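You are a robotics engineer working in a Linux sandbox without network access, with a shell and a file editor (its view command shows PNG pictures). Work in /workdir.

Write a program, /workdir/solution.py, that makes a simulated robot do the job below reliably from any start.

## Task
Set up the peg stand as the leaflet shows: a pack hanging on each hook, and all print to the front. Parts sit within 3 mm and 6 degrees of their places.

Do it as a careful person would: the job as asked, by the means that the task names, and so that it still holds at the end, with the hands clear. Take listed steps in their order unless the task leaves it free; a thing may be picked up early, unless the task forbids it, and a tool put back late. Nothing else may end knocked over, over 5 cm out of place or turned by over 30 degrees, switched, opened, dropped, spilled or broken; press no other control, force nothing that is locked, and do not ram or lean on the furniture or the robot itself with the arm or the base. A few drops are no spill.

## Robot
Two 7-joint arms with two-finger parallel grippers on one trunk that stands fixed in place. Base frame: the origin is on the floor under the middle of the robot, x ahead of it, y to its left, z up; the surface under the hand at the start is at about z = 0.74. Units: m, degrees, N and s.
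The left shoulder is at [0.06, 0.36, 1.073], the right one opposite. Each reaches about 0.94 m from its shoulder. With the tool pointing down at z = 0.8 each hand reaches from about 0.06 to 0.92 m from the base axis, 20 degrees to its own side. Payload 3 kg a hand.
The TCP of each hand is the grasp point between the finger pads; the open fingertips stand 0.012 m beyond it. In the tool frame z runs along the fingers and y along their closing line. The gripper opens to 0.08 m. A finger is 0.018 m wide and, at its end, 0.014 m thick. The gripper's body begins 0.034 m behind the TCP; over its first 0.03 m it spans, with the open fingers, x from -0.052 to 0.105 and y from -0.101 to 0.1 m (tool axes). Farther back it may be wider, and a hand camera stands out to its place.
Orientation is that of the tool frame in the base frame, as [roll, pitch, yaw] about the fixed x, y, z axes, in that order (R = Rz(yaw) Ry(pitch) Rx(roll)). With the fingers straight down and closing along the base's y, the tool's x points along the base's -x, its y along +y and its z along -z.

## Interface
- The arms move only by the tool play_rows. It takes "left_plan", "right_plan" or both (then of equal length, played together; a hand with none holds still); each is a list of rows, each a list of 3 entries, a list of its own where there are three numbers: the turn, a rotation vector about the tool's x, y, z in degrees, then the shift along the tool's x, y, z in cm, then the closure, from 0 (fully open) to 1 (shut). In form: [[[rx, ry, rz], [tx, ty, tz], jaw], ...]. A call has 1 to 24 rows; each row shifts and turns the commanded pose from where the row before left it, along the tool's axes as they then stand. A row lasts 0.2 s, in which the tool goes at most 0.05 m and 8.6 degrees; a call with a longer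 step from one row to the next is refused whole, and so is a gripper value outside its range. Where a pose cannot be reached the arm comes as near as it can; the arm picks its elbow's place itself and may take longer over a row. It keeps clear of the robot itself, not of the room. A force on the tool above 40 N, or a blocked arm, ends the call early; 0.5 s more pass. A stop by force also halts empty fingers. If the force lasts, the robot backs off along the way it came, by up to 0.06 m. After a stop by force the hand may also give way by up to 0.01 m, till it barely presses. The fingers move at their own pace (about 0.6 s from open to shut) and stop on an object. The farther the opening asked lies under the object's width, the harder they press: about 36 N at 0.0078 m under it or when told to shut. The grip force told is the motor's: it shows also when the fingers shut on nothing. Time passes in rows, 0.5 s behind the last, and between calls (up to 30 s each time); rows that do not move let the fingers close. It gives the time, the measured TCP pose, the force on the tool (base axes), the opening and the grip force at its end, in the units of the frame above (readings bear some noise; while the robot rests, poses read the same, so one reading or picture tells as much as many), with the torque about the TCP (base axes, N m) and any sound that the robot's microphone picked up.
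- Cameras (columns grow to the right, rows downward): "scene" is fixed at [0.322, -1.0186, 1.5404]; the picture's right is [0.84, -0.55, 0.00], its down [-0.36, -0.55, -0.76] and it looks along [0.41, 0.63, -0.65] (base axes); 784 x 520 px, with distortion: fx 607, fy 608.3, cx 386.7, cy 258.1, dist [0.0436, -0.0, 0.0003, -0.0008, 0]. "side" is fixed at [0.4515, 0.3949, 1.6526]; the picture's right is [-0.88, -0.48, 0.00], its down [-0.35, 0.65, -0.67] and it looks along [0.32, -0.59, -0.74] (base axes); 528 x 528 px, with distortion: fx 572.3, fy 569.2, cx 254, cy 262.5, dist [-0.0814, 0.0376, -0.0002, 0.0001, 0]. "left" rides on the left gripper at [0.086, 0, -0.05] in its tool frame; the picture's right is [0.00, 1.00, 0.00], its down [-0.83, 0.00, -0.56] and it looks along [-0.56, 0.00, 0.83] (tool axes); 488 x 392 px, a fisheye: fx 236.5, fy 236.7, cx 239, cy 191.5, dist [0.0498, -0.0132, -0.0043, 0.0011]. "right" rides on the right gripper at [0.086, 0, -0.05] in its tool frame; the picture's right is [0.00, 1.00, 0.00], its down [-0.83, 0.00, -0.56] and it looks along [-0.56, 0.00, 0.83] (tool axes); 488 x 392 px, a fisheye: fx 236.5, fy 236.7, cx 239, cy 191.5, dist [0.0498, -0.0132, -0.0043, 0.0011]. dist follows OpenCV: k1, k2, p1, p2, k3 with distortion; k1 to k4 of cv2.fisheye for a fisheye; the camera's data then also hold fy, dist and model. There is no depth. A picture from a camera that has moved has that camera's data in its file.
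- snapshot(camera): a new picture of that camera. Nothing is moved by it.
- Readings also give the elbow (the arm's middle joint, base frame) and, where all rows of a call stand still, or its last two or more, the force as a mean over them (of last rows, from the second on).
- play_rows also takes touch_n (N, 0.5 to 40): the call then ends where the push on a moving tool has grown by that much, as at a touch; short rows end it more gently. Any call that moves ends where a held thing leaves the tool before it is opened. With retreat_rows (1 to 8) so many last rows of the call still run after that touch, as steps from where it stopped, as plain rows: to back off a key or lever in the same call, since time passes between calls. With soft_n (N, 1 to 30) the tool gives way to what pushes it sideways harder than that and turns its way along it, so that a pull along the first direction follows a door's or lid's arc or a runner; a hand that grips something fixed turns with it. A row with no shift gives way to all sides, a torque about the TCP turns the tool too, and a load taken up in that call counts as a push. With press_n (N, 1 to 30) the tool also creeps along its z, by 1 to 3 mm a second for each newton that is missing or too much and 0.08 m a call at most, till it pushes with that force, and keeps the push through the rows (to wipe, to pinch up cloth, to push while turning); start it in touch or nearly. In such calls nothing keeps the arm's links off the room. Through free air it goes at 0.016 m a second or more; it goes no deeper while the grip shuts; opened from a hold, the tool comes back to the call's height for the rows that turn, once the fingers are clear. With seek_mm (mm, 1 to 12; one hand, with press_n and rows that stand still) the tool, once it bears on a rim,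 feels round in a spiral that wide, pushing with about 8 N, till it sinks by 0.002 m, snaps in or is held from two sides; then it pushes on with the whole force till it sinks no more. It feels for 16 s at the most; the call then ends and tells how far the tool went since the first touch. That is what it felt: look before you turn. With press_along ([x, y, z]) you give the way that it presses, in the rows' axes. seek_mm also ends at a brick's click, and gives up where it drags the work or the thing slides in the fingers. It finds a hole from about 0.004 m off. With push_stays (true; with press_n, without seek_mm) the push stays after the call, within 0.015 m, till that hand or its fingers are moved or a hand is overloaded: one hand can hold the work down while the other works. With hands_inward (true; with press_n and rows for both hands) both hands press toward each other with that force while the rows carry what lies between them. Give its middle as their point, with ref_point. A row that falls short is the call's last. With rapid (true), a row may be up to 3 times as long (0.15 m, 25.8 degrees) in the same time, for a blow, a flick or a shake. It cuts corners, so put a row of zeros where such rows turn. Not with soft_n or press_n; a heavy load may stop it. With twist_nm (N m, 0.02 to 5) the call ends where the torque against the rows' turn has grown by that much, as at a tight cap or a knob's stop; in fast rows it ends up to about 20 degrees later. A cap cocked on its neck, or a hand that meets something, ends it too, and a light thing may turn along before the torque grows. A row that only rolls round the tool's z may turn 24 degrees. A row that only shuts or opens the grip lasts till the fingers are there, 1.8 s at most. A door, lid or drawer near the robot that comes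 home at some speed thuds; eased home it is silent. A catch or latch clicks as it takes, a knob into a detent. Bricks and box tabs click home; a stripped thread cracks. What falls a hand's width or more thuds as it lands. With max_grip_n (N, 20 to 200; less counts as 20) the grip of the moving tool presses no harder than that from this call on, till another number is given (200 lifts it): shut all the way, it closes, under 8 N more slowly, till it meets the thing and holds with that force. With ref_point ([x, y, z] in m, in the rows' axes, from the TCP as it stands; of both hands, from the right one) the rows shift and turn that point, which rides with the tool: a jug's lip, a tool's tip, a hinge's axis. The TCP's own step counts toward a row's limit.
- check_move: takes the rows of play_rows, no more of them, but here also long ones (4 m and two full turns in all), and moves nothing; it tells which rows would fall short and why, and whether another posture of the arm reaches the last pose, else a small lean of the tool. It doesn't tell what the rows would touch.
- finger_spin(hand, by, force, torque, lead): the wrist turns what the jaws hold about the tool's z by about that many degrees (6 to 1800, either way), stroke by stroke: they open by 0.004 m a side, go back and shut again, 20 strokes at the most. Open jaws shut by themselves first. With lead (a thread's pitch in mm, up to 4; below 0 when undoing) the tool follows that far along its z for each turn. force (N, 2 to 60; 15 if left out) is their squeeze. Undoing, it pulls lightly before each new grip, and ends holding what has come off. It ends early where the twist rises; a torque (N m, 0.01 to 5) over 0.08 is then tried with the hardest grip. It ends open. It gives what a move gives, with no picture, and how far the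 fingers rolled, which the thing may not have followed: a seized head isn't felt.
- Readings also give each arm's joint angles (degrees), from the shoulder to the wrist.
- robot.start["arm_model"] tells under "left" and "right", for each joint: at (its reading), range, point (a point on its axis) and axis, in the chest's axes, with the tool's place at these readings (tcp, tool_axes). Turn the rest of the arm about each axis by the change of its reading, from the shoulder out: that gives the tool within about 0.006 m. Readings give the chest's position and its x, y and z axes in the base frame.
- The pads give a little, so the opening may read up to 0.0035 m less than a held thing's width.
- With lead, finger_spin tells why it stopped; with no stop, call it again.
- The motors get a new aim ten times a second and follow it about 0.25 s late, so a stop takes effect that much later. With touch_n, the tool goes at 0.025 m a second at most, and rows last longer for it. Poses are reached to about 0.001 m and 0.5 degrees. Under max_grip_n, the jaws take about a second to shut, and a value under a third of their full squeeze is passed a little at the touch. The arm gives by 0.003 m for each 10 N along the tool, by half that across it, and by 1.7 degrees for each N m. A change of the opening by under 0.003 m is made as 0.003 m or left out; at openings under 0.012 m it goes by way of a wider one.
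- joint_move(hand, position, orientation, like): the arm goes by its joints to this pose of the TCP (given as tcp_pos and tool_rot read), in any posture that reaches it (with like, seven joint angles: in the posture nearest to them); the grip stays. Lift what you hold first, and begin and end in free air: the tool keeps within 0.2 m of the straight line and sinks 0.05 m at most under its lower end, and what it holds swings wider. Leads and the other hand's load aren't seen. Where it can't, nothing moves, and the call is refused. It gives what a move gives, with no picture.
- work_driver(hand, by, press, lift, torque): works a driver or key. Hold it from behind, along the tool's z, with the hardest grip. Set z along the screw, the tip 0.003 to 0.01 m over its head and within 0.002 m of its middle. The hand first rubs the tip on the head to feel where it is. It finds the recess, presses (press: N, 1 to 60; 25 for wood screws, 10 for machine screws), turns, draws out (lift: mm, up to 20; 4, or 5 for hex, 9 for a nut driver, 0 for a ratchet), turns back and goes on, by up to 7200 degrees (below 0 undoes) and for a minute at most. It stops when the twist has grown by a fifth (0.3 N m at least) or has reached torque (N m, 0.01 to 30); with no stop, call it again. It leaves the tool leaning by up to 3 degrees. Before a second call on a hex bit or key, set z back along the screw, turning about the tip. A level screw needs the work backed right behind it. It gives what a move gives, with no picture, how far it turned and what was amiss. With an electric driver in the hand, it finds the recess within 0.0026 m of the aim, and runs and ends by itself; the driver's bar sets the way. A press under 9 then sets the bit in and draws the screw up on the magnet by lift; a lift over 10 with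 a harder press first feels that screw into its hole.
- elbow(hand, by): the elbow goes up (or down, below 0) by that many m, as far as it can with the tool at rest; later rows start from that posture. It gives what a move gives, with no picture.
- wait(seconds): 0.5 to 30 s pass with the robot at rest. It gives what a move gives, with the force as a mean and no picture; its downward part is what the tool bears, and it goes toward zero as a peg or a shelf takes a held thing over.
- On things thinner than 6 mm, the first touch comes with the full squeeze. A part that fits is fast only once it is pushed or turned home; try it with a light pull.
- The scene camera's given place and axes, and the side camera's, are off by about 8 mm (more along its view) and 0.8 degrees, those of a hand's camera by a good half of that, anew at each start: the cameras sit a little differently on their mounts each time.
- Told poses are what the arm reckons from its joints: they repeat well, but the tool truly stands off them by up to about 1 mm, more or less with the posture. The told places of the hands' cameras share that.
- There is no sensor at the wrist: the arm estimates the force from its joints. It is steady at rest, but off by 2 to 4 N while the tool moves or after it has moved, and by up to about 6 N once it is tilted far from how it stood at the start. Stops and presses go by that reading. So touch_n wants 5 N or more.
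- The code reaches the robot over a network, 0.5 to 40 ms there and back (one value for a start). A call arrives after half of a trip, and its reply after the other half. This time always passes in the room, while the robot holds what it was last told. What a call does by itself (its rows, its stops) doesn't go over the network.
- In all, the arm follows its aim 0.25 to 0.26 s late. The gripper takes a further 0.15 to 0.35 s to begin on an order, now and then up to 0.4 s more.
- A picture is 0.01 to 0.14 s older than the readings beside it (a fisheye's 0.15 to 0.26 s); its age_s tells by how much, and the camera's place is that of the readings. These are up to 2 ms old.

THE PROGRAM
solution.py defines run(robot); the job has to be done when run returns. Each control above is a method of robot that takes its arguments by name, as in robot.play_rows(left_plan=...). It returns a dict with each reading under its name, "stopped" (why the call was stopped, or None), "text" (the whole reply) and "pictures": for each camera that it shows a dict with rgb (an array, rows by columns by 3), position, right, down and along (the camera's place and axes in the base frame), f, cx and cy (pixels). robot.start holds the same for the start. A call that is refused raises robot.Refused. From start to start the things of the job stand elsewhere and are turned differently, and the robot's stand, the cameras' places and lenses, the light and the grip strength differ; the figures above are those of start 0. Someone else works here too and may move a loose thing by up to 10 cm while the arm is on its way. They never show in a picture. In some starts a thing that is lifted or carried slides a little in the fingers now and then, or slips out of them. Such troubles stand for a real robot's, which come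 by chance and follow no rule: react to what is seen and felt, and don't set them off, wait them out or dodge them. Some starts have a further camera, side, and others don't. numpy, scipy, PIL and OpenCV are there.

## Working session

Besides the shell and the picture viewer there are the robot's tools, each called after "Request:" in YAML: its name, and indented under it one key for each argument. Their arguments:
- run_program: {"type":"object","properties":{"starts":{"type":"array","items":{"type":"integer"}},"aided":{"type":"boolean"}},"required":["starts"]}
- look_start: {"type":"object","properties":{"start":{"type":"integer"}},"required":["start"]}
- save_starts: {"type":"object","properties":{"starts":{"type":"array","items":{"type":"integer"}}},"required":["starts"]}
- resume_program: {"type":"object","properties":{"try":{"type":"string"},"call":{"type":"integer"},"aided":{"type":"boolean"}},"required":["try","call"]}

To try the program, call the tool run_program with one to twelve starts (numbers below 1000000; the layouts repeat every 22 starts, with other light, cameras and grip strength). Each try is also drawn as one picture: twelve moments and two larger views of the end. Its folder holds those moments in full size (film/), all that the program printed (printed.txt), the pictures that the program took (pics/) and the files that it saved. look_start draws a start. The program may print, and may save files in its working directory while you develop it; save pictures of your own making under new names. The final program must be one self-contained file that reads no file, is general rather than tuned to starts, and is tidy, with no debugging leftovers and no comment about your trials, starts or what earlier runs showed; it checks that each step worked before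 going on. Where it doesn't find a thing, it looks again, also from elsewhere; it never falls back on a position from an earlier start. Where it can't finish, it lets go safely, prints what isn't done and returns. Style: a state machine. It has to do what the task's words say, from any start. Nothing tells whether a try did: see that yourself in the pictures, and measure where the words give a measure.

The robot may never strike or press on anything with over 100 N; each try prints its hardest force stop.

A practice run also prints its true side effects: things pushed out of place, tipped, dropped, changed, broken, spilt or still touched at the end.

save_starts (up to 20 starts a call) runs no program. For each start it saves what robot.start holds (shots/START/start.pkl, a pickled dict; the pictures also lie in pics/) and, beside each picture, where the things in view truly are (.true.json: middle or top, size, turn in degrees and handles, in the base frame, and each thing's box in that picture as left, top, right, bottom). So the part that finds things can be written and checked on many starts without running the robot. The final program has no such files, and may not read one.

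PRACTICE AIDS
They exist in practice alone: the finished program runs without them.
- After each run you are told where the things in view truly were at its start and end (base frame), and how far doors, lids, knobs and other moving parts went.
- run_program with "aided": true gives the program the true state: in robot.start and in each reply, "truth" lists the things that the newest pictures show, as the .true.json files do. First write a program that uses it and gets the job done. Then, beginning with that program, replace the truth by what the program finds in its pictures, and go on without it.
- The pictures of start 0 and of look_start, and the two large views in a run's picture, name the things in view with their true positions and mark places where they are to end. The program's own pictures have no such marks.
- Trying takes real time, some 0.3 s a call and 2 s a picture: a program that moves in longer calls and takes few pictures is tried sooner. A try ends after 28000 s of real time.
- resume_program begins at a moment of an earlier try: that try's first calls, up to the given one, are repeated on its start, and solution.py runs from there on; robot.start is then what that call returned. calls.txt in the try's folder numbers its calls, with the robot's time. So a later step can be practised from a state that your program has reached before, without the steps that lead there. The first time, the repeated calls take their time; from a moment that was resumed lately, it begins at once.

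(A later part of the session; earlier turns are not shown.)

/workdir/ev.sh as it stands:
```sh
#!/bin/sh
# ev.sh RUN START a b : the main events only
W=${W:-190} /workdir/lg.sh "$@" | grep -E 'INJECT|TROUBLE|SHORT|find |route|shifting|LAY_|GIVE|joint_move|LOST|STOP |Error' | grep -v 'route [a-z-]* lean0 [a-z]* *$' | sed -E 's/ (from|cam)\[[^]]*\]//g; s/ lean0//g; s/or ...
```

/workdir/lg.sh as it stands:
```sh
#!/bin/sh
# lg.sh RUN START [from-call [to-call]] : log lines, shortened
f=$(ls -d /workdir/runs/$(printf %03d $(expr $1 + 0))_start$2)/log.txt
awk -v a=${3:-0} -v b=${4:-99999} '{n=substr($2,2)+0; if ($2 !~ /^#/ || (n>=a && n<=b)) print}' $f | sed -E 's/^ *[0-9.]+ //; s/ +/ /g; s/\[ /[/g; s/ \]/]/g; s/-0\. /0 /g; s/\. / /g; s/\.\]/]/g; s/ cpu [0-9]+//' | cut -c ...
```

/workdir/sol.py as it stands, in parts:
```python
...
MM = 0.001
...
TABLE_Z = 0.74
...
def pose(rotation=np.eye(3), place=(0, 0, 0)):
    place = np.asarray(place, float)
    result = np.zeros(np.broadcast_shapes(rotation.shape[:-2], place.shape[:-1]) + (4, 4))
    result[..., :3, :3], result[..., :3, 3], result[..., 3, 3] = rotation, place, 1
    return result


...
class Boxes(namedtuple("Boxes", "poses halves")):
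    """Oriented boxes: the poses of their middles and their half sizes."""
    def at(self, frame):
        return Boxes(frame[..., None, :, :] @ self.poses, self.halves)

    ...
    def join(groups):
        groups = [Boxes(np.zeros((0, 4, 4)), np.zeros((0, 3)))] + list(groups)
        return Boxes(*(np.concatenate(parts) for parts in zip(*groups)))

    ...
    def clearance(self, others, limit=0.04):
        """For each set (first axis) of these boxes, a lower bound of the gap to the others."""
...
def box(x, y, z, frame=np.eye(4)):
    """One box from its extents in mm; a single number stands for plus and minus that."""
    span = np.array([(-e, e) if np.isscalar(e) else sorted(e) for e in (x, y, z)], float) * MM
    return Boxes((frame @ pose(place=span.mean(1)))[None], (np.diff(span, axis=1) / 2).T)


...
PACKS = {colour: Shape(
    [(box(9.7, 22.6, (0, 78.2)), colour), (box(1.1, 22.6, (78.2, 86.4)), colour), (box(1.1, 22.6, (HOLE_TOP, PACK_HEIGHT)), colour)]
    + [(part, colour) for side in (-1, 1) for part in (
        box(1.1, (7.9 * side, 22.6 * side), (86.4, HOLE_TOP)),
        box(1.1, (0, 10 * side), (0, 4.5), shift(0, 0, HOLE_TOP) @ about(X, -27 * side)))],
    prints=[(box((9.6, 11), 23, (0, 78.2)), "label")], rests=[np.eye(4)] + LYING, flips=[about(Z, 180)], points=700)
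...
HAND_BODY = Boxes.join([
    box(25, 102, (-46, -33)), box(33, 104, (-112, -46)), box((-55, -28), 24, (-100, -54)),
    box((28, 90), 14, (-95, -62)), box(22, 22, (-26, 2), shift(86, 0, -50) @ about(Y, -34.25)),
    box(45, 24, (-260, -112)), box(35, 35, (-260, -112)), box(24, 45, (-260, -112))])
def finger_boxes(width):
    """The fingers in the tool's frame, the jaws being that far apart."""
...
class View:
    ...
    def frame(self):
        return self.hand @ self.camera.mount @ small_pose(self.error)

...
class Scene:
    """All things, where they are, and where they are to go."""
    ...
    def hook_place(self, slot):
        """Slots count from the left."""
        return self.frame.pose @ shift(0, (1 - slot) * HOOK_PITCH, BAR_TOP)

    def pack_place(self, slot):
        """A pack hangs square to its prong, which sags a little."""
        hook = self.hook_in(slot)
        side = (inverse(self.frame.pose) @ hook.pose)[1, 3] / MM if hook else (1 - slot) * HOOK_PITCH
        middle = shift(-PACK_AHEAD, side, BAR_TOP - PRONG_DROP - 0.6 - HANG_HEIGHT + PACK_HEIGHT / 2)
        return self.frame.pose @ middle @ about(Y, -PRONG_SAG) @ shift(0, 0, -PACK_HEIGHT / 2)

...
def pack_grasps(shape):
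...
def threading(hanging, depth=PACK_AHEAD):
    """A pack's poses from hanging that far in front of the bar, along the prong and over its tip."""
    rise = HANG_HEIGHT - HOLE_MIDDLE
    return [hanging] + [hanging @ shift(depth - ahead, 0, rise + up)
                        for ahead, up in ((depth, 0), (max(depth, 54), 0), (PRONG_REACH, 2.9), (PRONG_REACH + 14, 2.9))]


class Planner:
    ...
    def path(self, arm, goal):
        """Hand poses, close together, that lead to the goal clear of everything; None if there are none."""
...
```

```bash
cd /workdir && cat src/g_skills.py src/h_main.py
```

```text
# ---------------------------------------------------------------- skills

PARKED = {"left": tool((0.42, 0.33, 1.10)), "right": tool((0.42, -0.5, 1.10))}
SURVEY_POSTS = {
    "right": [tool((0.55, -0.30, 1.07), 0, -5), tool((0.58, 0.07, 1.05), 15), tool((0.73, -0.13, 1.11), -70),
              tool((0.56, -0.63, 1.05), -5, -5), tool((0.74, -0.67, 1.09), 75)],
    "left": [tool((0.58, 0.08, 1.05), -15), tool((0.72, 0.21, 1.07), -75, 5), tool((0.68, -0.07, 1.07), 20)]}
GENTLE_GRIP, FULL_GRIP = 20, 200
DRAG_FORCE = 10
BEFORE_FRAME = 140
HEADER_SIDESTEPS = [(0, 0), (0.4, 0), (-0.4, 0), (0, 0.6), (0, -0.6), (0.8, 0.3), (-0.8, -0.3), (0.4, -0.9), (-0.4, 0.9),
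                    (1.3, 0), (-1.3, 0), (0, 0)]


class Skills:
    """The steps that the job is made of. Each checks itself and raises Trouble where it fails."""

    def __init__(self, robot):
        self.left, self.right = self.arms = Arm(robot, "left"), Arm(robot, "right")
        self.left.other, self.right.other = self.right, self.left
        self.scene = Scene()
        self.planner = Planner(self.scene, self.arms)
        self.watcher = None

    # ---- getting about

    def try_travel(self, arm, goal):
        path = [goal] if self.scene.frame.pose is None else self.planner.path(arm, goal)
        if not path:
            return False
        self.watcher = None
        try:
            arm.move(path, step=0.035, corners=False)
        except FellShort:
            return False
        return True

    def travel(self, arm, goal):
        if not self.try_travel(arm, goal):
            raise Trouble(f"the {arm.side} arm can't get to where it is needed")

    def park(self, arm):
        if not arm.held and length(arm.pose[:3, 3] - PARKED[arm.side][:3, 3]) > 0.02:
            self.travel(arm, PARKED[arm.side])
            arm.straighten()

    def withdraw(self, arm):
        """Bring the hand, with what it holds, out from among things."""
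        near = Boxes.join([thing.solid for thing in self.scene.known(arm.held)] + [arm.other.solid])
        if self.planner.moving_parts(arm).at(arm.pose).clearance(near)[0] < 0.016:
            arm.feel(arm.carrying(np.array(self.planner.way_out(arm.held)[1:])) if arm.held
                     else [backed(arm.pose, STAND_OFF)], step=0.005, touch=15)

    # ---- looking

    def survey(self, offset):
        """Look over the whole table, calibrate the cameras on the frame, and find all things."""
        scene, views = self.scene, {}
        for arm in (self.right, self.left):
            self.park(arm.other)
            views[arm] = [arm.look() for post in SURVEY_POSTS[arm.side] if self.try_travel(arm, moved(post, offset))]
        every = views[self.right] + views[self.left]
        if scene.frame.pose is None:
            scene.table = Table(every)
            if not scene.find(scene.frame, views[self.right]):
                return
            scene.measure({scene.frame: spread_of(10, 0.6, 0.2, 5)}, views[self.right], 8, calibrate=True)
            scene.measure({scene.frame: spread_of(0.3, 0.3, 0.05, 0.1)}, views[self.left], 8, calibrate=True)
        self.make_out(every)

    def make_out(self, views):
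        """Search the pictures for what is missing. What shows only dimly is looked at from close by, and sought anew."""
        self.scene.update(views)
        for thing in self.scene.parts:
            visited = []
            while thing.pose is not None and thing.is_dim and all(length(thing.middle - spot) > 0.03 for spot in visited):
                visited.append(thing.middle)
                outline, thing.pose = thing.outline, None
                closer = self.look_around(outline, 0.14 + thing.shape.radius, 2) if len(visited) < 4 else []
                if closer:
                    views = views + closer
                    self.scene.find(thing, views)
            thing.is_dim = False

    def face(self, arm, points, distance, preference):
        """Go to the best place for seeing some points; tell whether one was reached."""
        return any(self.try_travel(arm, hand) for hand in self.planner.viewpoints(arm, points, distance, preference))

    def look_around(self, points, distance, count):
        """Pictures of some points from different sides, by the nearer of the free hands."""
        middle = points.mean(0)
        arm = min(self.arms, key=lambda arm: length(middle - arm.kinematics.shoulder) + bool(arm.held))
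        self.park(arm.other)
        views = []

        def preference(ways):
            taken = [unit(view.frame[:3, 3] - middle) for view in views]
            return 3 * abs(ways[:, 2] - 0.75) + sum(2.5 * ramp(ways @ way, 0.5, 1) for way in taken)

        for _ in range(count):
            if self.face(arm, points, distance, preference):
                views.append(arm.look())
        return views

    def watch(self, arm, *later_poses):
        """A hand sees what it holds edge-on, so the other hand is brought to look from the side."""
        thing, closing = arm.held, arm.pose[:3, 1]
        points = transform(np.array([thing.pose, *later_poses]), thing.shape.points[::12]).reshape(-1, 3)
        if not arm.other.held and self.face(arm.other, points, 0.14 + thing.shape.radius, lambda ways: (
                4 * ramp(abs(ways @ closing), 0.85, 0.2) + 4 * ramp(ways[:, 2], 0.5, 0.2))):
            self.watcher = arm.other

    def looks(self, arm):
        return [arm.look()] + ([self.watcher.look()] if self.watcher is arm.other else [])

    def inspect(self, arm, base=None):
        """Measure how the held thing sits in the hand, and with it the thing that it is to go on."""
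        scene, thing, views = self.scene, arm.held, self.looks(arm)
        if base:
            expected = base.pose
            scene.measure({base: SURE}, views)
            if not is_near(base, expected, 8, 4):
                raise Trouble(f"the {base.name} has moved")
        if scene.is_in_sight(thing, views):
            if not scene.track(thing, views, base):
                raise Trouble(f"the {thing.name} can't be made out in the hand")
            arm.hold(thing)
        return views

    def align(self, arm, base, relative):
        """Bring the held thing to a pose that is given in the axes of another thing."""
        for _ in range(3):
            self.inspect(arm, base)
            goal = base.pose @ relative
            close = is_near(arm.held, goal, 3, 3)
            if not is_near(arm.held, goal, 15, 12):
                break
            arm.move([arm.carrying(goal)], step=0.005)
            if close:
                return
        raise Trouble(f"the {arm.held.name} keeps moving in the hand")

    # ---- taking

    def grasp(self, thing, step, views=()):
        """Come round a thing, looking again on the way, and shut the fingers on it."""
        arm, grasp, planned = step.arm, step.grasp, thing.pose
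        views = list(views)

        def hand():
            return leant(thing.pose @ grasp.pose, step.site.lean)

        def look_again():
            views.insert(0, arm.look())
            if not self.scene.follow(thing, views, thing.carrier.slack() if thing.carrier else STILL):
                if not thing.carrier:
                    thing.lose()
                raise Trouble(f"the {thing.name} is not where it was")
            if thing.carrier:
                thing.carrier.hold(thing)
            if not is_near(thing, planned, 10, 10):
                raise Trouble(f"the {thing.name} has moved")
            if len(views) == 1 and self.scene.drop_missing(views):
                raise Trouble("something has been moved")

        arm.grasp = grasp
        arm.jaws(grasp.opening)
        self.travel(arm, backed(hand(), STAND_OFF))
        for here, there in ((STAND_OFF, 0.025), (0.025, 0)):
            look_again()
            arm.move([backed(hand(), here)])
            if arm.feel([backed(hand(), there)], step=0.005) and length(arm.pose[:3, 3] - hand()[:3, 3]) > 3 * MM:
                raise Trouble(f"the fingers met something on the way to the {thing.name}")
        look_again()
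        arm.push([hand()])
        askew = angle_between(step.site.lean, np.eye(3)) > 1
        delicate = thing in self.scene.packs or grasp.width > 0.06 or askew or grasp.rough
        arm.jaws(0, max_grip_n=GENTLE_GRIP if delicate else FULL_GRIP)
        if arm.width < grasp.least_width or abs(arm.width - grasp.width) > 4.5 * MM and not grasp.rough:
            arm.jaws(grasp.opening)
            raise Trouble(f"the fingers didn't get hold of the {thing.name}")
        arm.hold(thing)

    def pick(self, thing, step):
        arm = step.arm
        self.park(arm.other)
        self.grasp(thing, step)
        start = arm.aim
        way = [moved(start, place[:3, 3] - thing.pose[:3, 3]) for place in self.planner.way_out(thing)[1:]]
        if arm.feel(way, step=0.004, touch=14):
            arm.feel([start])
            arm.let_go()
            raise Trouble(f"the {thing.name} is stuck")
        thing.pose = arm.clamped(thing.pose)
        if thing is self.scene.header and arm.grasp.width < 0.06:
            arm.hold(thing)
            arm.jaws(0, max_grip_n=FULL_GRIP)
        arm.hold(thing)

    def hand_over(self, thing, step):
        giver, taker = thing.carrier, step.arm
        self.park(taker)
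        self.travel(giver, giver.carrying(step.site.way[0]))
        self.watch(giver)
        views = self.inspect(giver)
        if not is_near(thing, step.site.way[0], 10, 6):
            raise Trouble(f"the {thing.name} has slid in the fingers")
        self.grasp(thing, step, views)
        self.release(giver)

    def drag(self, thing, step):
        """Slide a lying thing along the table under the shut fingers."""
        arm, (start, *_, end) = step.arm, step.site.way
        self.park(arm.other)
        self.travel(arm, backed(thing.pose @ step.grasp.pose, STAND_OFF))
        if not self.scene.follow(thing, [arm.look()], STILL) or not is_near(thing, start, 10, 10):
            raise Trouble(f"the {thing.name} has moved")
        arm.jaws(0)
        hand = thing.pose @ step.grasp.pose
        arm.feel([hand], step=0.004, touch=7)
        if length(arm.pose[:3, 3] - hand[:3, 3]) < 8 * MM:
            arm.wipe(end[:3, 3] - start[:3, 3], DRAG_FORCE)
            thing.pose = end
        arm.feel([backed(arm.pose, STAND_OFF)], step=0.005, touch=15)
        arm.jaws(FULL_OPENING)

    # ---- putting

    def release(self, arm):
        arm.let_go()
        arm.feel([backed(arm.aim, STAND_OFF)], step=0.005, touch=15)

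    def put(self, thing, site):
        """Bring the held thing to a site, let go there and draw back. The frame is neared from its front."""
        arm, scene = thing.carrier, self.scene
        base = scene.rack if site.kind == "rack" else scene.frame
        way, grip = inverse(base.pose) @ np.array(site.way), arm.grip
        self.park(arm.other)
        if site.kind in ("bar", "posts"):
            self.try_travel(arm, arm.carrying(base.pose @ shift(-BEFORE_FRAME, 0, 0) @ way[-1]))
        self.travel(arm, arm.carrying(site.way[-1]))
        self.watch(arm, site.way[0])
        if scene.drop_missing(self.inspect(arm)):
            raise Trouble("something has been moved")
        if length(arm.grip[:3, 3] - grip[:3, 3]) > 2 * MM or angle_between(arm.grip, grip) > 3:
            if np.isinf(self.planner.costs_as_held(arm, [site])[0]):
                raise Trouble(f"the {thing.name} has slid in the fingers")
        if site.kind == "table":
            self.set_down(arm, site.way)
        elif site.kind == "prong":
            self.hang_pack(arm, way)
        elif site.kind == "posts":
            self.insert_header(arm, way)
        else:
            self.seat_hook(arm, base, way)
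        self.release(arm)
        return arm

    def set_down(self, arm, way):
        arm.move([arm.carrying(way[-1]), arm.carrying(moved(way[0], 12 * MM * Z))])
        arm.feel([arm.carrying(moved(way[0], -1.5 * MM * Z))], step=0.002, touch=6)
        if arm.held.pose[2, 3] - way[0][2, 3] > 5 * MM:
            raise Trouble(f"the {arm.held.name} came down on something")

    def seat_hook(self, arm, base, way):
        """Put the longer front plate over the edge first, draw it up to the edge, then go down between the studs."""
        hook, seat, offset = arm.held, way[0], np.zeros(3)
        sidesteps = iter([1.3, -2.6, 3.7, -4.8])

        def hands(*corners):
            return [arm.carrying(base.pose @ seat @ shift(*offset + [x, 0, height])) for x, height in corners]

        def height_now():
            return (inverse(base.pose @ seat) @ hook.pose)[2, 3] / MM

        self.align(arm, base, way[-1] @ shift(-2, 0, 0))
        if arm.feel(hands((-2, 25)), step=0.002, touch=7):
            raise Trouble("the hook came down on the edge")
        self.align(arm, base, seat @ shift(-1, 0, 24))
        for attempt in range(6):
            start = min(height_now() + 3, 24)
            arm.push(hands((0, start)) if start < 16 else hands((0.7, 24)), step=0.003)
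            arm.feel(hands((0, -2)) if start < 16 else hands((0.7, 15), (0, 13), (0, -2)), step=0.0015, touch=10)
            self.inspect(arm)
            if height_now() < (3.5 if self.watcher else 5 + attempt) or attempt == 5:
                break
            arm.push([moved(arm.pose, 3 * MM * Z)], step=0.003)
            offset += [0.7, 0, 0] if height_now() > 17 else [0, next(sidesteps, 0), 0]
        if height_now() > 14:
            raise Trouble("the hook doesn't go down on its seat")

    def hang_pack(self, arm, way):
        frame = self.scene.frame
        self.align(arm, frame, way[-1])
        if arm.feel(arm.carrying(frame.pose @ way[-2:0:-1]), step=0.005):
            raise Trouble(f"the {arm.held.name} caught on the hook")
        self.align(arm, frame, way[1])
        arm.feel([arm.carrying(frame.pose @ way[0])], step=0.002)

    def insert_header(self, arm, way):
        """Come down on the posts. Where an end stays on its rim, ease off and try a little to the side."""
        frame, header, seat = self.scene.frame, arm.held, way[0]
        self.align(arm, frame, way[2])
        arm.feel([arm.carrying(frame.pose @ way[1])], step=0.003)
        self.align(arm, frame, way[1])
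        left, last_slope, is_in_slots = 0, 0, False
        for back, aside in HEADER_SIDESTEPS:
            now = inverse(frame.pose @ seat) @ header.pose
            height, slope = now[2, 3] / MM, now[2, 1]
            higher_end = height + HEADER_HALF * abs(slope)
            if higher_end < (7 if is_in_slots else 2.5):
                return
            if abs(now[1, 3]) > 8 * MM:
                break
            is_in_slots = higher_end < 11
            if is_in_slots:
                goal = moved(arm.pose, -(height + 1.5) * MM * Z)
            else:
                if abs(slope) > 0.6 * DEG:
                    left -= np.sign(slope) * (0.3 if slope * last_slope < 0 else 0.6)
                    aside, last_slope = 0, slope
                aim = frame.pose @ seat @ shift(back, left + aside, 0)
                arm.push([arm.carrying(aim @ shift(0, 0, min(height + 2, 20)) @ about(X, slope / DEG))], step=0.003)
                goal = arm.carrying(aim @ shift(0, 0, -1.5))
            arm.feel([goal], step=0.0015, touch=6)
            self.inspect(arm, frame)
        raise Trouble("the header doesn't go into its slots")

    def lay_aside(self, arm):
        """Put the held thing on a free spot of the table, as it is held, and let go."""
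        self.withdraw(arm)
        for site in self.planner.lay_downs(arm):
            if self.try_travel(arm, arm.carrying(site.way[-1])):
                break
        lowest = self.planner.moving_parts(arm).at(arm.pose).lowest()
        arm.feel([moved(arm.pose, (TABLE_Z - lowest) * Z)], step=0.003, touch=6)
        self.release(arm)

    def check(self, thing, arm):
        """See where a thing is that the hand has just let go of."""
        scene, views = self.scene, self.looks(arm)
        if not scene.follow(thing, views, FREE):
            thing.lose()
            raise Trouble(f"the {thing.name} didn't stay where it was put")
        if scene.is_over_frame(thing):
            scene.measure({thing: FREE, scene.frame: SURE}, views)

    def examine(self, things, distance, count):
        """Measure things again from several sides."""
        scene = self.scene
        views = self.look_around(np.concatenate([thing.outline for thing in things]), distance, count)
        if views:
            scene.measure({scene.frame: 3 * SURE}, views, 6)
            for thing in things:
                scene.follow(thing, views, FREE)
            self.make_out(views)
            scene.measure({thing: FREE / 3 for thing in things if thing.pose is not None} | {scene.frame: SURE}, views, 3)
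        return bool(views)

    def search(self, thing, radius):
        """Look for a lost thing round the place where it was last."""
        last = transform(thing.last_pose, thing.shape.middle[None])[0]
        ring = np.r_[last[:2], TABLE_Z + 0.03] + radius * np.array([X, -X, Y, -Y, 0 * Z])
        views = self.look_around(np.vstack([ring, last, last]), 0.15 + 1.2 * radius, 3)
        if views:
            self.make_out(views)


# ---------------------------------------------------------------- the state machine

State = Enum("State", "SURVEY CHOOSE SEARCH PLAN PICK HAND_OVER DRAG PUT LAY_ASIDE CHECK REVIEW RECOVER GIVE_UP FINISH DONE")
Task = namedtuple("Task", "thing slot")

SURVEY_OFFSETS = np.array([[0, 0, 0], [-0.05, 0.06, 0.02], [0.02, -0.06, 0.03], [-0.09, 0, 0]])
SEARCH_RADII = (0.09, 0.18)
MOST_TROUBLES = 20
MOST_PLANS = 70


class Job:
    """Runs the skills in the leaflet's order. Each handler returns the next state."""

    def __init__(self, robot):
        self.robot = robot
        self.skills = Skills(robot)
        self.scene, self.planner = self.skills.scene, self.skills.planner
        self.task = self.step = self.putter = None
        self.counts = Counter()

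    def run(self, state=State.SURVEY):
        while state is not State.DONE:
            try:
                state = getattr(self, state.name.lower())()
            except (Trouble, self.robot.Refused) as trouble:
                print(f"{state.name}: {trouble}")
                state = self.after_trouble(state)

    def after_trouble(self, state):
        if state in (State.PICK, State.HAND_OVER, State.DRAG, State.PUT):
            self.planner.shun(self.task.thing, self.step)
        if state is State.FINISH:
            return State.DONE
        if state is State.GIVE_UP:
            return State.FINISH
        return State.RECOVER if self.count("trouble") <= MOST_TROUBLES else State.GIVE_UP

    def count(self, what):
        """How often this has now happened in the present task."""
        self.counts[what, self.task] += 1
        return self.counts[what, self.task]

    def open_tasks(self):
        """What is not in its place: the hooks from the right, the packs from the left, the header."""
        scene, tasks = self.scene, []
        hung = [is_near(pack, scene.pack_place(slot), 3, 6) and not pack.carrier for slot, pack in enumerate(scene.packs)]
        spare = [hook for hook in scene.hooks if hook not in map(scene.hook_in, range(3))]
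        for slot in (2, 1, 0):
            if not scene.hook_in(slot) and all(scene.hanging_slot(pack) != slot for pack in scene.known()):
                spare.sort(key=lambda hook: -1 if hook.carrier else np.inf if hook.pose is None
                           else length(hook.middle - scene.hook_place(slot)[:3, 3]))
                tasks.append(Task(spare.pop(0), slot))
        tasks += [Task(pack, slot) for slot, pack in enumerate(scene.packs) if not hung[slot]]
        if scene.header.carrier or not is_near(scene.header, scene.header_place(), 3, 6):
            tasks.append(Task(scene.header, None))
        return tasks

    # ---- states

    def survey(self):
        done = self.count("survey") - 1
        if done == len(SURVEY_OFFSETS):
            return State.GIVE_UP
        self.skills.survey(SURVEY_OFFSETS[done])
        return State.SURVEY if self.scene.frame.pose is None else State.CHOOSE

    def choose(self):
        if self.scene.frame.pose is None:
            return State.SURVEY
        tasks = self.open_tasks()
        if not tasks:
            return State.REVIEW
        self.task = next((task for task in tasks if task.thing.carrier), tasks[0])
        return State.SEARCH if self.task.thing.pose is None or self.newly_lost() else State.PLAN

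    def newly_lost(self):
        return [thing for thing in self.scene.things
                if thing.pose is None and thing.last_pose is not None and self.counts[thing] < len(SEARCH_RADII)]

    def search(self):
        for thing in self.newly_lost():
            self.counts[thing] += 1
            self.skills.search(thing, SEARCH_RADII[self.counts[thing] - 1])
            if thing.pose is not None:
                self.counts[thing] = 0
            return State.CHOOSE
        return State.SURVEY

    def plan(self):
        if self.count("plan") > MOST_PLANS:
            return State.GIVE_UP
        thing = self.task.thing
        if thing.carrier and thing.carrier.grasp.rough:
            return State.LAY_ASIDE
        steps = self.planner.route(thing, self.planner.goals(*self.task))
        if not steps and thing.carrier:
            return State.LAY_ASIDE
        steps = steps or self.planner.dragging(thing) or self.planner.shifting(thing)
        if not steps:
            if self.count("no way") > 2:
                return State.GIVE_UP
            raise Trouble(f"there is no way to put the {thing.name} in its place")
        self.step = steps[0]
        return {"origin": State.PICK, "hand-over": State.HAND_OVER, "drag": State.DRAG}.get(self.step.site.kind, State.PUT)

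    def pick(self):
        self.skills.pick(self.task.thing, self.step)
        return State.PLAN

    def hand_over(self):
        self.skills.hand_over(self.task.thing, self.step)
        return State.PLAN

    def drag(self):
        self.skills.drag(self.task.thing, self.step)
        self.task.thing.lose()
        return State.CHOOSE

    def put(self):
        self.putter = self.skills.put(self.task.thing, self.step.site)
        return State.CHECK

    def lay_aside(self):
        thing = self.task.thing
        self.skills.lay_aside(thing.carrier)
        thing.lose()
        return State.CHOOSE

    def check(self):
        thing = self.task.thing
        self.skills.check(thing, self.putter)
        if self.step.grasp is None and thing in [task.thing for task in self.open_tasks()]:
            self.skills.examine([thing], 0.18, 2)
        return State.CHOOSE

    def review(self):
        if not self.skills.examine([part for part in self.scene.parts if part.pose is not None], 0.27, 2):
            raise Trouble("there is no place to look at the stand from")
        return State.CHOOSE if self.open_tasks() else State.FINISH

    def recover(self):
        for arm in self.skills.arms:
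            if self.scene.frame.pose is not None:
                self.skills.withdraw(arm)
        thing = self.task and self.task.thing
        if thing and thing.carrier:
            if self.count("trouble in hand") % 3 == 0 or thing.carrier.grasp.rough:
                return State.LAY_ASIDE
            self.skills.watch(thing.carrier)
            self.skills.inspect(thing.carrier)
        elif thing and thing.pose is not None:
            self.skills.examine([thing], 0.2, 2)
        return State.CHOOSE

    def give_up(self):
        for arm in self.skills.arms:
            if arm.held:
                self.skills.lay_aside(arm)
        return State.FINISH

    def finish(self):
        if self.scene.frame.pose is None:
            print("Not done: the frame was not found.")
        elif self.open_tasks():
            print("Not in place:", ", ".join(task.thing.name for task in self.open_tasks()))
        else:
            print("The stand is set up.")
        for arm in self.skills.arms:
            self.skills.park(arm)
        return State.DONE


def run(robot):
    Job(robot).run()
```

```bash
cd /workdir && cat > tmp/b.py <<'EOF'
import sys; sys.path.insert(0,'/workdir')
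import numpy as np, sol as S
from sol import *
sc=Scene(); sc.frame.pose=pose(place=(0.8,-0.2,TABLE_Z))
for k,h in enumerate(sc.hooks): h.pose=sc.hook_place(k)
G=pack_grasps(PACKS['red'])
way=threading(sc.pack_place(1))
obs=Boxes.join([sc.frame.solid]+[h.solid for h in sc.hooks])
hk=Boxes.join([h.solid for h in sc.hooks])
for g in G:
    p=g.pose
    if abs(p[1,1])<0.9: continue
    fr=-p[:3,2]
    tilt=np.degrees(np.arctan2(fr[0],fr[2]))
    if abs(tilt)>31 or tilt>1: continue
    hands=np.array([w@p for w in way])
    f=finger_boxes(g.opening).at(hands).clearance(obs).min()
    body=HAND_BODY.at(hands).clearance(obs).min()
    out=[]
    for z in (-54,-50,-47,-45,-40):
        out.append(box((-55,-28),24,(-100,z)).at(hands).clearance(obs).min()/MM)
    print('tcp',(p[:3,3]/MM).round(),'tilt',round(tilt),'cam',p[0,0].round(1),'fing %.1f body %.1f'%(f/MM,body/MM),np.round(out,1))
EOF
python3 tmp/b.py; ./ev.sh 024 59 0 | grep -n -i -B3 -A3 "caught" | cut -c1-220 | head -60
```

```text
tcp [ 0.  0. 82.] tilt 0 cam -1.0 fing 18.3 body -1.7 [ -1.7  -5.7  -8.7 -10.7 -12.1]
tcp [ 0.  0. 82.] tilt 0 cam 1.0 fing 18.3 body -0.5 [33.9 29.9 26.9 24.9 19.9]
tcp [ 0.  0. 80.] tilt 0 cam -1.0 fing 18.2 body -3.7 [ -3.7  -7.7 -10.7 -12.1 -12.1]
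tcp [ 0.  0. 80.] tilt 0 cam 1.0 fing 18.2 body -2.1 [31.9 27.9 24.9 22.9 17.9]
tcp [-4.  0. 82.] tilt -7 cam -1.0 fing 23.2 body 3.2 [  3.2  -0.8  -3.8  -5.8 -10.8]
tcp [-4.  0. 82.] tilt -7 cam 1.0 fing 23.2 body 3.8 [30.7 26.7 23.7 21.7 16.7]
tcp [-1.  0. 80.] tilt -7 cam -1.0 fing 20.6 body 0.8 [  0.8  -3.2  -6.2  -8.2 -13.2]
tcp [-1.  0. 80.] tilt -7 cam 1.0 fing 20.6 body 3.4 [28.4 24.4 21.4 19.4 14.4]
tcp [-5.  0. 82.] tilt -15 cam -1.0 fing 23.5 body 6.6 [ 9.9  5.9  2.9  0.9 -4.1]
tcp [-5.  0. 82.] tilt -15 cam 1.0 fing 23.5 body 6.6 [27.6 23.6 20.6 18.6 14.1]
tcp [-2.  0. 80.] tilt -15 cam -1.0 fing 21.2 body 3.8 [ 7.2  3.2  0.2 -1.8 -6.8]
tcp [-2.  0. 80.] tilt -15 cam 1.0 fing 21.2 body 3.8 [24.8 20.8 17.8 15.8 10.8]
tcp [-6.  0. 81.] tilt -22 cam -0.9 fing 23.3 body 4.3 [16.5 12.5  9.5  7.5  3.1]
tcp [-6.  0. 81.] tilt -22 cam 0.9 fing 23.3 body 4.3 [25.8 23.1 21.1 19.8 16.5]
tcp [-3.  0. 79.] tilt -22 cam -0.9 fing 21.3 body 1.4 [13.5  9.5  6.5  4.5  0.1]
tcp [-3.  0. 79.] tilt -22 cam 0.9 fing 21.3 body 1.4 [22.4 19.6 17.6 16.3 13. ]
tcp [-6.  0. 81.] tilt -30 cam -0.9 fing 22.4 body 2.5 [24.9 20.9 17.9 15.9 12.5]
tcp [-6.  0. 81.] tilt -30 cam 0.9 fing 22.4 body 2.5 [28.9 25.9 23.6 22.1 18.3]
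tcp [-3.  0. 79.] tilt -30 cam -0.9 fing 20.8 body -0.8 [21.7 17.7 14.7 12.7  9.4]
tcp [-3.  0. 79.] tilt -30 cam 0.9 fing 20.8 body -0.8 [25.4 22.4 20.1 18.6 14.8]
tcp [-6.  0. 66.] tilt -30 cam -0.9 fing 25.7 body -10.5 [19.4 17.3 15.7 13.7  8.7]
tcp [-6.  0. 66.] tilt -30 cam 0.9 fing 25.7 body -10.5 [23.9 22.5 20.9 20.9 20.9]
14-#167 route o R y[-5 0 82] | prong R 
15-#210 route o R y[-4 0 82] | prong R 
16-#250 route o R y[-4 0 82] | prong R 
17:#279 TROUBLE the yellow pack caught on the hook
18:#299 TROUBLE the yellow pack caught on the hook
19:#318 TROUBLE the yellow pack caught on the hook
20-#319 LAY_ASIDE ('yellow pack', 2)
21-#325 LOST yellow pack (0.609 -0.545 0.741)[-0.3 0 135.7]
22-#335 find yellow pack [89, 90, 91] [1.74, 1.74, 1.74] (0.610 -0.544 0.740)[0 0.1 135.5] ERR [-0.1 0.2 0.5] yaw -0.5 tilt 0.1/0
```

```bash
cd /workdir && cat tools.py | head -70; cat src/z_dev.py; ls runs/024_start59 | grep state | head -50; ls -t tmp/*.py | head
```

```text
import os; os.environ["OMP_NUM_THREADS"]=os.environ["OPENBLAS_NUM_THREADS"]="1"
import pickle, json, numpy as np, cv2, glob, os
def start(n): return pickle.load(open(f'/workdir/shots/{n}/start.pkl','rb'))
def truth(n):
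    th={}
    out=[]
    for f in sorted(glob.glob(f'/workdir/shots/{n}/pics/*.true.json')):
        for t in json.load(open(f))['things']:
            k=(t['name'],tuple(t['centre']))
            if k not in th: th[k]=t
    return sorted(th.values(),key=lambda t:(t['name'],t['centre'][1]))
def save(name,rgb): cv2.imwrite(f'/workdir/tmp/{name}.png',np.ascontiguousarray(rgb[...,::-1]) if rgb.ndim==3 else rgb)
def grid(ims,cols):
    h=max(i.shape[0] for i in ims); w=max(i.shape[1] for i in ims)
    rows=(len(ims)+cols-1)//cols
    o=np.zeros((rows*h,cols*w,3),np.uint8)
    for k,i in enumerate(ims):
        if i.ndim==2: i=np.dstack([i]*3)
        o[k//cols*h:k//cols*h+i.shape[0],k%cols*w:k%cols*w+i.shape[1]]=i
    return o
import sys; sys.path.insert(0,'/workdir/src')
from x_base import Cam, rv, Rz, Ry, Rx, tool
def shot(run,name,st='*'): return pickle.load(open(sorted(glob.glob(f'/workdir/runs/{run:03d}_start{st}/'))[0]+name+'.pkl','rb'))
def virt(c,target,span,size=600,up=(0,0,1)):
    """pinhole view from camera c towards target covering span metres at the target"""
    d=np.array(target)-c.p; D=np.linalg.norm(d); z=d/D
    x=np.cross(z,up); x/=np.linalg.norm(x); y=np.cross(z,x)
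    f=size*D/span
    v=Cam(dict(position=c.p,right=x,down=y,along=z,f=f,cx=size/2-.5,cy=size/2-.5))
    uu,vv=np.meshgrid(np.arange(size),np.arange(size))
    m=c.proj(c.p+v.ray(np.dstack([uu,vv]))).astype(np.float32)
    v.rgb=cv2.remap(c.rgb,m[...,0],m[...,1],cv2.INTER_CUBIC)
    return v
def gam(im,g=0.7): return (255*(im/255.)**g).astype(np.uint8)
def draw_boxes(im,v,B,col=(0,255,0)):
    import itertools
    for T,h in zip(*B):
        for a in range(3):
            for u,w in itertools.product((-1,1),repeat=2):
                p=np.zeros((8,3)); p[:,a]=np.linspace(-1,1,8); p[:,(a+1)%3]=u; p[:,(a+2)%3]=w
                P=(p*h)@T[:3,:3].T+T[:3,3]
                if not v.fish and ((P-v.p)@v.R[:,2]).min()<0.01: continue
                cv2.polylines(im,[(np.clip(v.proj(P),-3000,3000)*16).astype(np.int32)],False,col,1,cv2.LINE_AA,4)
    return im
PACKCOL={'pack of hair pins':'red','pack of hair ties':'blue','pack of hair clips':'yellow'}
def true_things(tr):
    import sol as S
    out=[]
    for t in tr:
        n=t['name']; T=S.moved(S.about(S.Z,t['yaw']+90),np.array(t['centre']))
        if n=='peg stand frame': out.append(('frame',S.FRAME,T@S.shift(40,0,-108)))
        elif n=='display hook': out.append(('hook',S.HOOK,T@S.shift(30,0,5)))
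        elif n=='header board': out+= [('header',S.HEADER,T@S.shift(0,0,-35))]
        elif n=='leaflet': out.append(('leaflet',S.LEAFLET,T@S.shift(-96.5,0,-133)))
        elif n in PACKCOL: out.append((PACKCOL[n],S.PACKS[PACKCOL[n]],T@S.shift(0,0,-53)))
    return out
def all_truth(run,st,names):
    th={}
    for v in names:
        for t in shot(run,v,st)['truth']: th[(t['name'],tuple(t['centre']))]=t
    return list(th.values())
def mkview(s,cam):
    import sol as S
    return S.View(cam,s['pic']['rgb'],S.pose(s['R'],s['p']),S.finger_boxes(s['w']).at(S.pose(s['R'],s['p'])))
def vcam(view):
    c=view.camera; F=view.frame
    return Cam(dict(rgb=view.image.clip(0,255).astype(np.uint8),position=F[:3,3],right=F[:3,0],down=F[:3,1],along=F[:3,2],f=c.focal[0],fy=c.focal[1],cx=c.centre[0],cy=c.centre[1],dist=c.bend,model='fisheye'))
def show(view,things,target=None,span=.2,size=400,g=.7):
    c=vcam(view); v=c if target is None else virt(c,target,span,size); im=gam(v.rgb,g).copy()
    for t in things:


# ================================================================ development only
import pickle, time, copy, base64, zlib, traceback, sys, io
np.set_printoptions(precision=1, suppress=True, linewidth=220)
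DEV = dict(log=None, t=0.0, n=0, calls=0, truth=[], job=None, cpu=time.process_time())
PACKCOL = {'pack of hair pins': 'red', 'pack of hair ties': 'blue', 'pack of hair clips': 'yellow'}
def log(*a):
    print('%6.1f #%d' % (DEV['t'], DEV['calls']), *a, file=DEV['log']); DEV['log'].flush()
def perr(T, U):
    return np.r_[(T[:3, 3] - U[:3, 3]) * 1e3, np.degrees(turn_vector(T @ inverse(U)))].round(1)
import warnings; warnings.filterwarnings('ignore', 'Gimbal')
def pstr(T):
    return 'None' if T is None else '(%.4f %.4f %.4f)' % tuple(T[:3, 3]) + str(Rotation.from_matrix(T[:3, :3]).as_euler('xyz', degrees=True).round(1))
CENTRE = {FRAME: ('peg stand frame', (-40, 0, 108)), HOOK: ('display hook', (-30, 0, -5)), HEADER: ('header board', (0, 0, 35))}
CENTRE.update({PACKS[c]: (n, (0, 0, 53)) for n, c in PACKCOL.items()})
def vs_truth(thing):
    if thing.pose is None or thing.shape not in CENTRE: return ''
    name, c = CENTRE[thing.shape]; mine = (thing.pose @ shift(*c))[:3, 3]
    ts = [t for t in DEV['truth'] if t['name'] == name]
    if not ts: return ''
    t = min(ts, key=lambda t: length(mine - t['centre']))
    return 'ERR %s yaw %.1f tilt %.1f/%s' % (((mine - t['centre']) * 1e3).round(1), (heading(thing.pose) - t['yaw'] - 90 + 180) % 360 - 180, np.degrees(np.arccos(np.clip(thing.pose[2, 2], -1, 1))), t.get('tilt'))
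class Spy:
    def __init__(s, robot): s.r = robot; s.start = robot.start; s.Refused = robot.Refused
    def play_rows(s, **k):
        r = s.r.play_rows(**k); DEV['t'] = r['t']; DEV['calls'] += 1
        side = 'left' if 'left_plan' in k else 'right'
        DEV['text'] = r['text']
        snd = [l for l in r['text'].split('\n') if 'sound' in l or 'thud' in l or 'heard' in l]
        if r['stopped'] and 'as much as was asked' not in r['stopped'] or snd: log('   STOP', side, (r['stopped'] or '')[:130], 'F', r[side + '_contact_force'], snd)
        return r
    def joint_move(s, **k):
        r = s.r.joint_move(**k); DEV['calls'] += 1; log('   joint_move', k['hand'], np.round(k['like']), '->', r[k['hand'] + '_joint angles'], r['stopped']); return r
    def snapshot(s, **k):
        r = s.r.snapshot(**k); DEV['calls'] += 1; DEV['truth'] = (r.get('truth') or []) + [t for t in DEV['truth'] if DEV.get('tt') == DEV['calls'] - 2 and t['name'] not in [u['name'] for u in r.get('truth') or []]]; DEV['tt'] = DEV['calls']
        return r
def wrap(cls, name, after):
    f = getattr(cls, name)
    def g(*a, **k):
        r = f(*a, **k); after(r, *a, **k); return r
    setattr(cls, name, g)
def _look(v, arm):
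    DEV['n'] += 1; v.n = DEV['n']; sc = DEV['job'].scene
    pickle.dump(dict(rgb=v.rgb, hand=v.hand, parts=tuple(v.robot_parts), side=arm.side, w=arm.width, mount_error=arm.camera.mount_error, wood=arm.camera.wood, told=arm.camera.told_mount,
                     focal=arm.camera.focal, centre=arm.camera.centre, bend=arm.camera.bend, truth=DEV['truth'], poses=[t.pose for t in sc.things], held=[bool(t.carrier) for t in sc.things],
                     grasp=arm.grasp and tuple(arm.grasp), margins=None if sc.table is None else (sc.table.margins * 200).astype(np.uint8)), open('v%03d.pkl' % v.n, 'wb'))
wrap(Arm, 'look', _look)
wrap(View, '__init__', lambda r, s, c, rgb, *a: setattr(s, 'rgb', rgb))
_pol = Scene._polish
def _polish(s, thing, ev, *a):
    r = _pol(s, thing, ev, *a); DEV.setdefault('merits', []).append(round(float(r.merit), 2)); return r
Scene._polish = _polish
def merits(): return DEV.pop('merits', [])
_follow = Scene.follow
def follow(s, thing, views, spread, **k):
    b = thing.pose; r = _follow(s, thing, views, spread, **k)
    log('   follow', thing.name, [v.n for v in views], r, merits(), 'moved', perr(thing.pose, b), vs_truth(thing)); return r
Scene.follow = follow
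_track = Scene.track
def track(s, thing, views, base=None):
    b = thing.pose; r = _track(s, thing, views, base)
    log('   track', thing.name, [v.n for v in views], r, 'moved', perr(thing.pose, b), vs_truth(thing)); return r
Scene.track = track
_measure = Scene.measure
def measure(s, priors, views, *a, **k):
    b = {t: t.pose for t in priors}; r = _measure(s, priors, views, *a, **k)
    for t in priors:
        if r[t] < .55 or abs(perr(t.pose, b[t])).max() > 1 or len(priors) > 1: log('   measure', t.name, [v.n for v in views], 'met %.2f' % r[t], 'moved', perr(t.pose, b[t]), vs_truth(t))
    return r
Scene.measure = measure
wrap(Scene, 'find', lambda r, s, t, v: log('   find', t.name, [x.n for x in v], sorted(merits())[::-1][:3], 'DIM' if t.is_dim and r else '', pstr(t.pose), vs_truth(t)))
wrap(Thing, 'lose', lambda r, t: log('   LOST', t.name, pstr(t.last_pose)))
wrap(Arm, 'jaws', lambda r, a, w, **k: k and log('   jaws', a.side, w, k, '->', a.width, 'F', a.force))
def _feel(r, a, hands, *x, **k): (r or length(a.force) > 5) and log('   feel', a.side, r, 'left', perr(a.pose, hands[-1]), 'F', a.force)
wrap(Arm, 'feel', _feel)
def _move(r, a, hands, *x, **k):
    e = perr(a.pose, hands[-1])
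    if length(e[:3]) > 1.8: log('   move', a.side, len(hands), pstr(hands[-1]), e, 'q', np.degrees(a.joints).round().astype(int))
wrap(Arm, 'move', _move)
_mv = Arm.move
def mv(a, hands, *x, **k):
    try: return _mv(a, hands, *x, **k)
    except FellShort: log('   SHORT', a.side, pstr(hands[-1]), perr(a.pose, hands[-1]), 'q', np.degrees(a.joints).round(), 'other', pstr(a.other.pose), [l[:300] for l in DEV['text'].split('\n') if 'row' in l or 'reach' in l]); raise
Arm.move = mv
def _ins(r, s, arm, base=None):
    if arm.held is s.scene.header and base: log('   header in seat', perr(arm.held.pose, s.scene.header_place()))
wrap(Skills, 'inspect', _ins)
def gdesc(g):
    T = g.pose; return '%s%s from%s cam%s' % ('xyz'[abs(T[:3, 1]).argmax()], (T[:3, 3] * 1e3).round().astype(int), (-T[:3, 2] * 100).round().astype(int), (T[:3, 0] * 10).round().astype(int))
wrap(Planner, 'route', lambda r, *a: log('   route', 'NONE' if r is None else ' | '.join(
    '%s %s %s %s' % (s.site.kind, pstr(s.site.way[0]) if s.site.kind in ('table', 'hand-over') else 'lean%d' % round(angle_between(s.site.lean, np.eye(3))), s.arm.side, gdesc(s.grasp) if s.grasp else '') for s in r)))
wrap(Planner, 'shifting', lambda r, p, t: log('   shifting', r and (r[0].arm.side, pstr(t.pose @ r[0].grasp.pose), 'w %.0f' % (r[0].grasp.width * 1e3), gdesc(r[0].grasp))))
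wrap(Planner, 'dragging', lambda r, p, t: log('   dragging', r and (r[0].arm.side, pstr(t.pose @ r[0].grasp.pose), (r[0].site.way[-1] - r[0].site.way[0])[:3, 3] * 1e3, r[0].site.cost, gdesc(r[0].grasp))))
wrap(Arm, 'wipe', lambda r, a, *x: log('   wipe', pstr(a.pose), a.force))
SHAPES = dict(FRAME=FRAME, RACK=RACK, HOLDER=HOLDER, HOOK=HOOK, HEADER=HEADER, LEAFLET=LEAFLET, **PACKS)
class P(pickle.Pickler):
    def persistent_id(s, o):
        if isinstance(o, Spy): return 'robot'
        if isinstance(o, Shape): return [k for k, v in SHAPES.items() if v is o][0]
        if isinstance(o, np.ndarray) and o.size > 50000 and o.dtype != np.uint8: return 'big'
        if isinstance(o, type) and o.__name__ in globals() and globals()[o.__name__] is o: return 'class:' + o.__name__
def save_state(job, name):
    g, t = job.planner.grasps, job.scene.table; job.planner.grasps = None
    if t: t.small = np.rint(t.margins * 1000).clip(0, 255).astype(np.uint8)
    f = io.BytesIO(); P(f).dump((job, DEV['n'])); job.planner.grasps = g
    open('state_%04d_%s.bin' % (DEV['calls'], name), 'wb').write(zlib.compress(f.getvalue()))
def load_state(blob, robot):
    class U(pickle.Unpickler):
        def persistent_load(s, k): return robot if k == 'robot' else None if k == 'big' else globals()[k[6:]] if k.startswith('class:') else SHAPES[k]
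    job, DEV['n'] = U(io.BytesIO(zlib.decompress(blob))).load()
    job.planner.grasps = Planner(job.scene, job.skills.arms).grasps
    job.planner.__dict__.setdefault('random', np.random.default_rng(0))
    for th in job.scene.things: th.__dict__.setdefault('is_dim', False)
    t = job.scene.table; t.margins = t.small / 1000.
    t.grid = np.stack(np.meshgrid([TABLE_Z], np.arange(0.2, 1.4, t.CELL), np.arange(-1.2, 0.8, t.CELL), indexing="ij"), -1)[..., [1, 2, 0]]
    for a in job.skills.arms:
        c = a.camera; c.rays = c._rays(); c.usable = (c.rays[..., 2] > math.cos(60 * DEG)) & ((c.rays @ c.told_mount[2, :3]) > 0.26)
    return job
def spy_state(name):
    f = getattr(Job, name)
    def g(job):
        log(name.upper(), job.task and (job.task.thing.name, job.task.slot), 'cpu %.0f' % (time.process_time() - DEV['cpu']))
        if name in ('choose', 'plan', 'recover'): save_state(job, name)
        if name == 'plan' and DEV.get('at_plan'): DEV['at_plan'](job)
        try: return f(job)
        except Trouble as e: log('TROUBLE', e); raise
    setattr(Job, name, g)
for st in State:
    if st is not State.DONE: spy_state(st.name.lower())
RESUME = None
def run(robot):
    DEV['log'] = open('log.txt', 'w'); spy = Spy(robot)
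    try:
        if RESUME:
            job = DEV['job'] = load_state(base64.b64decode(RESUME[0]), spy); DEV['calls'] = RESUME[2]
            job.run(State[RESUME[1].upper()])
        else:
            job = DEV['job'] = Job(spy); job.run()
        sc = job.scene
        log('END', [(t.name, perr(t.pose, p)) for t, p in [(sc.packs[k], sc.pack_place(k)) for k in range(3)] + [(sc.header, sc.header_place())] if t.pose is not None])
    except Exception:
        log(traceback.format_exc()); print(traceback.format_exc()[-600:])
state_0026_choose.bin
state_0026_plan.bin
state_0042_plan.bin
state_0072_choose.bin
state_0072_plan.bin
state_0089_plan.bin
state_0119_choose.bin
state_0119_plan.bin
state_0136_plan.bin
state_0167_choose.bin
state_0167_plan.bin
state_0184_plan.bin
state_0210_choose.bin
state_0210_plan.bin
state_0226_plan.bin
state_0250_choose.bin
state_0250_plan.bin
state_0267_plan.bin
state_0279_recover.bin
state_0285_choose.bin
state_0285_plan.bin
state_0299_recover.bin
state_0305_choose.bin
state_0305_plan.bin
state_0318_recover.bin
state_0325_choose.bin
state_0335_choose.bin
state_0335_plan.bin
state_0350_plan.bin
state_0375_choose.bin
state_0375_plan.bin
state_0394_plan.bin
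state_0425_choose.bin
state_0432_choose.bin
state_0432_plan.bin
state_0447_plan.bin
state_0471_choose.bin
state_0471_plan.bin
state_0487_plan.bin
state_0511_choose.bin
tmp/b.py
tmp/t.py
tmp/e.py
tmp/sol_before.py
tmp/v.py
tmp/x.py
tmp/x2.py
tmp/a.py
```

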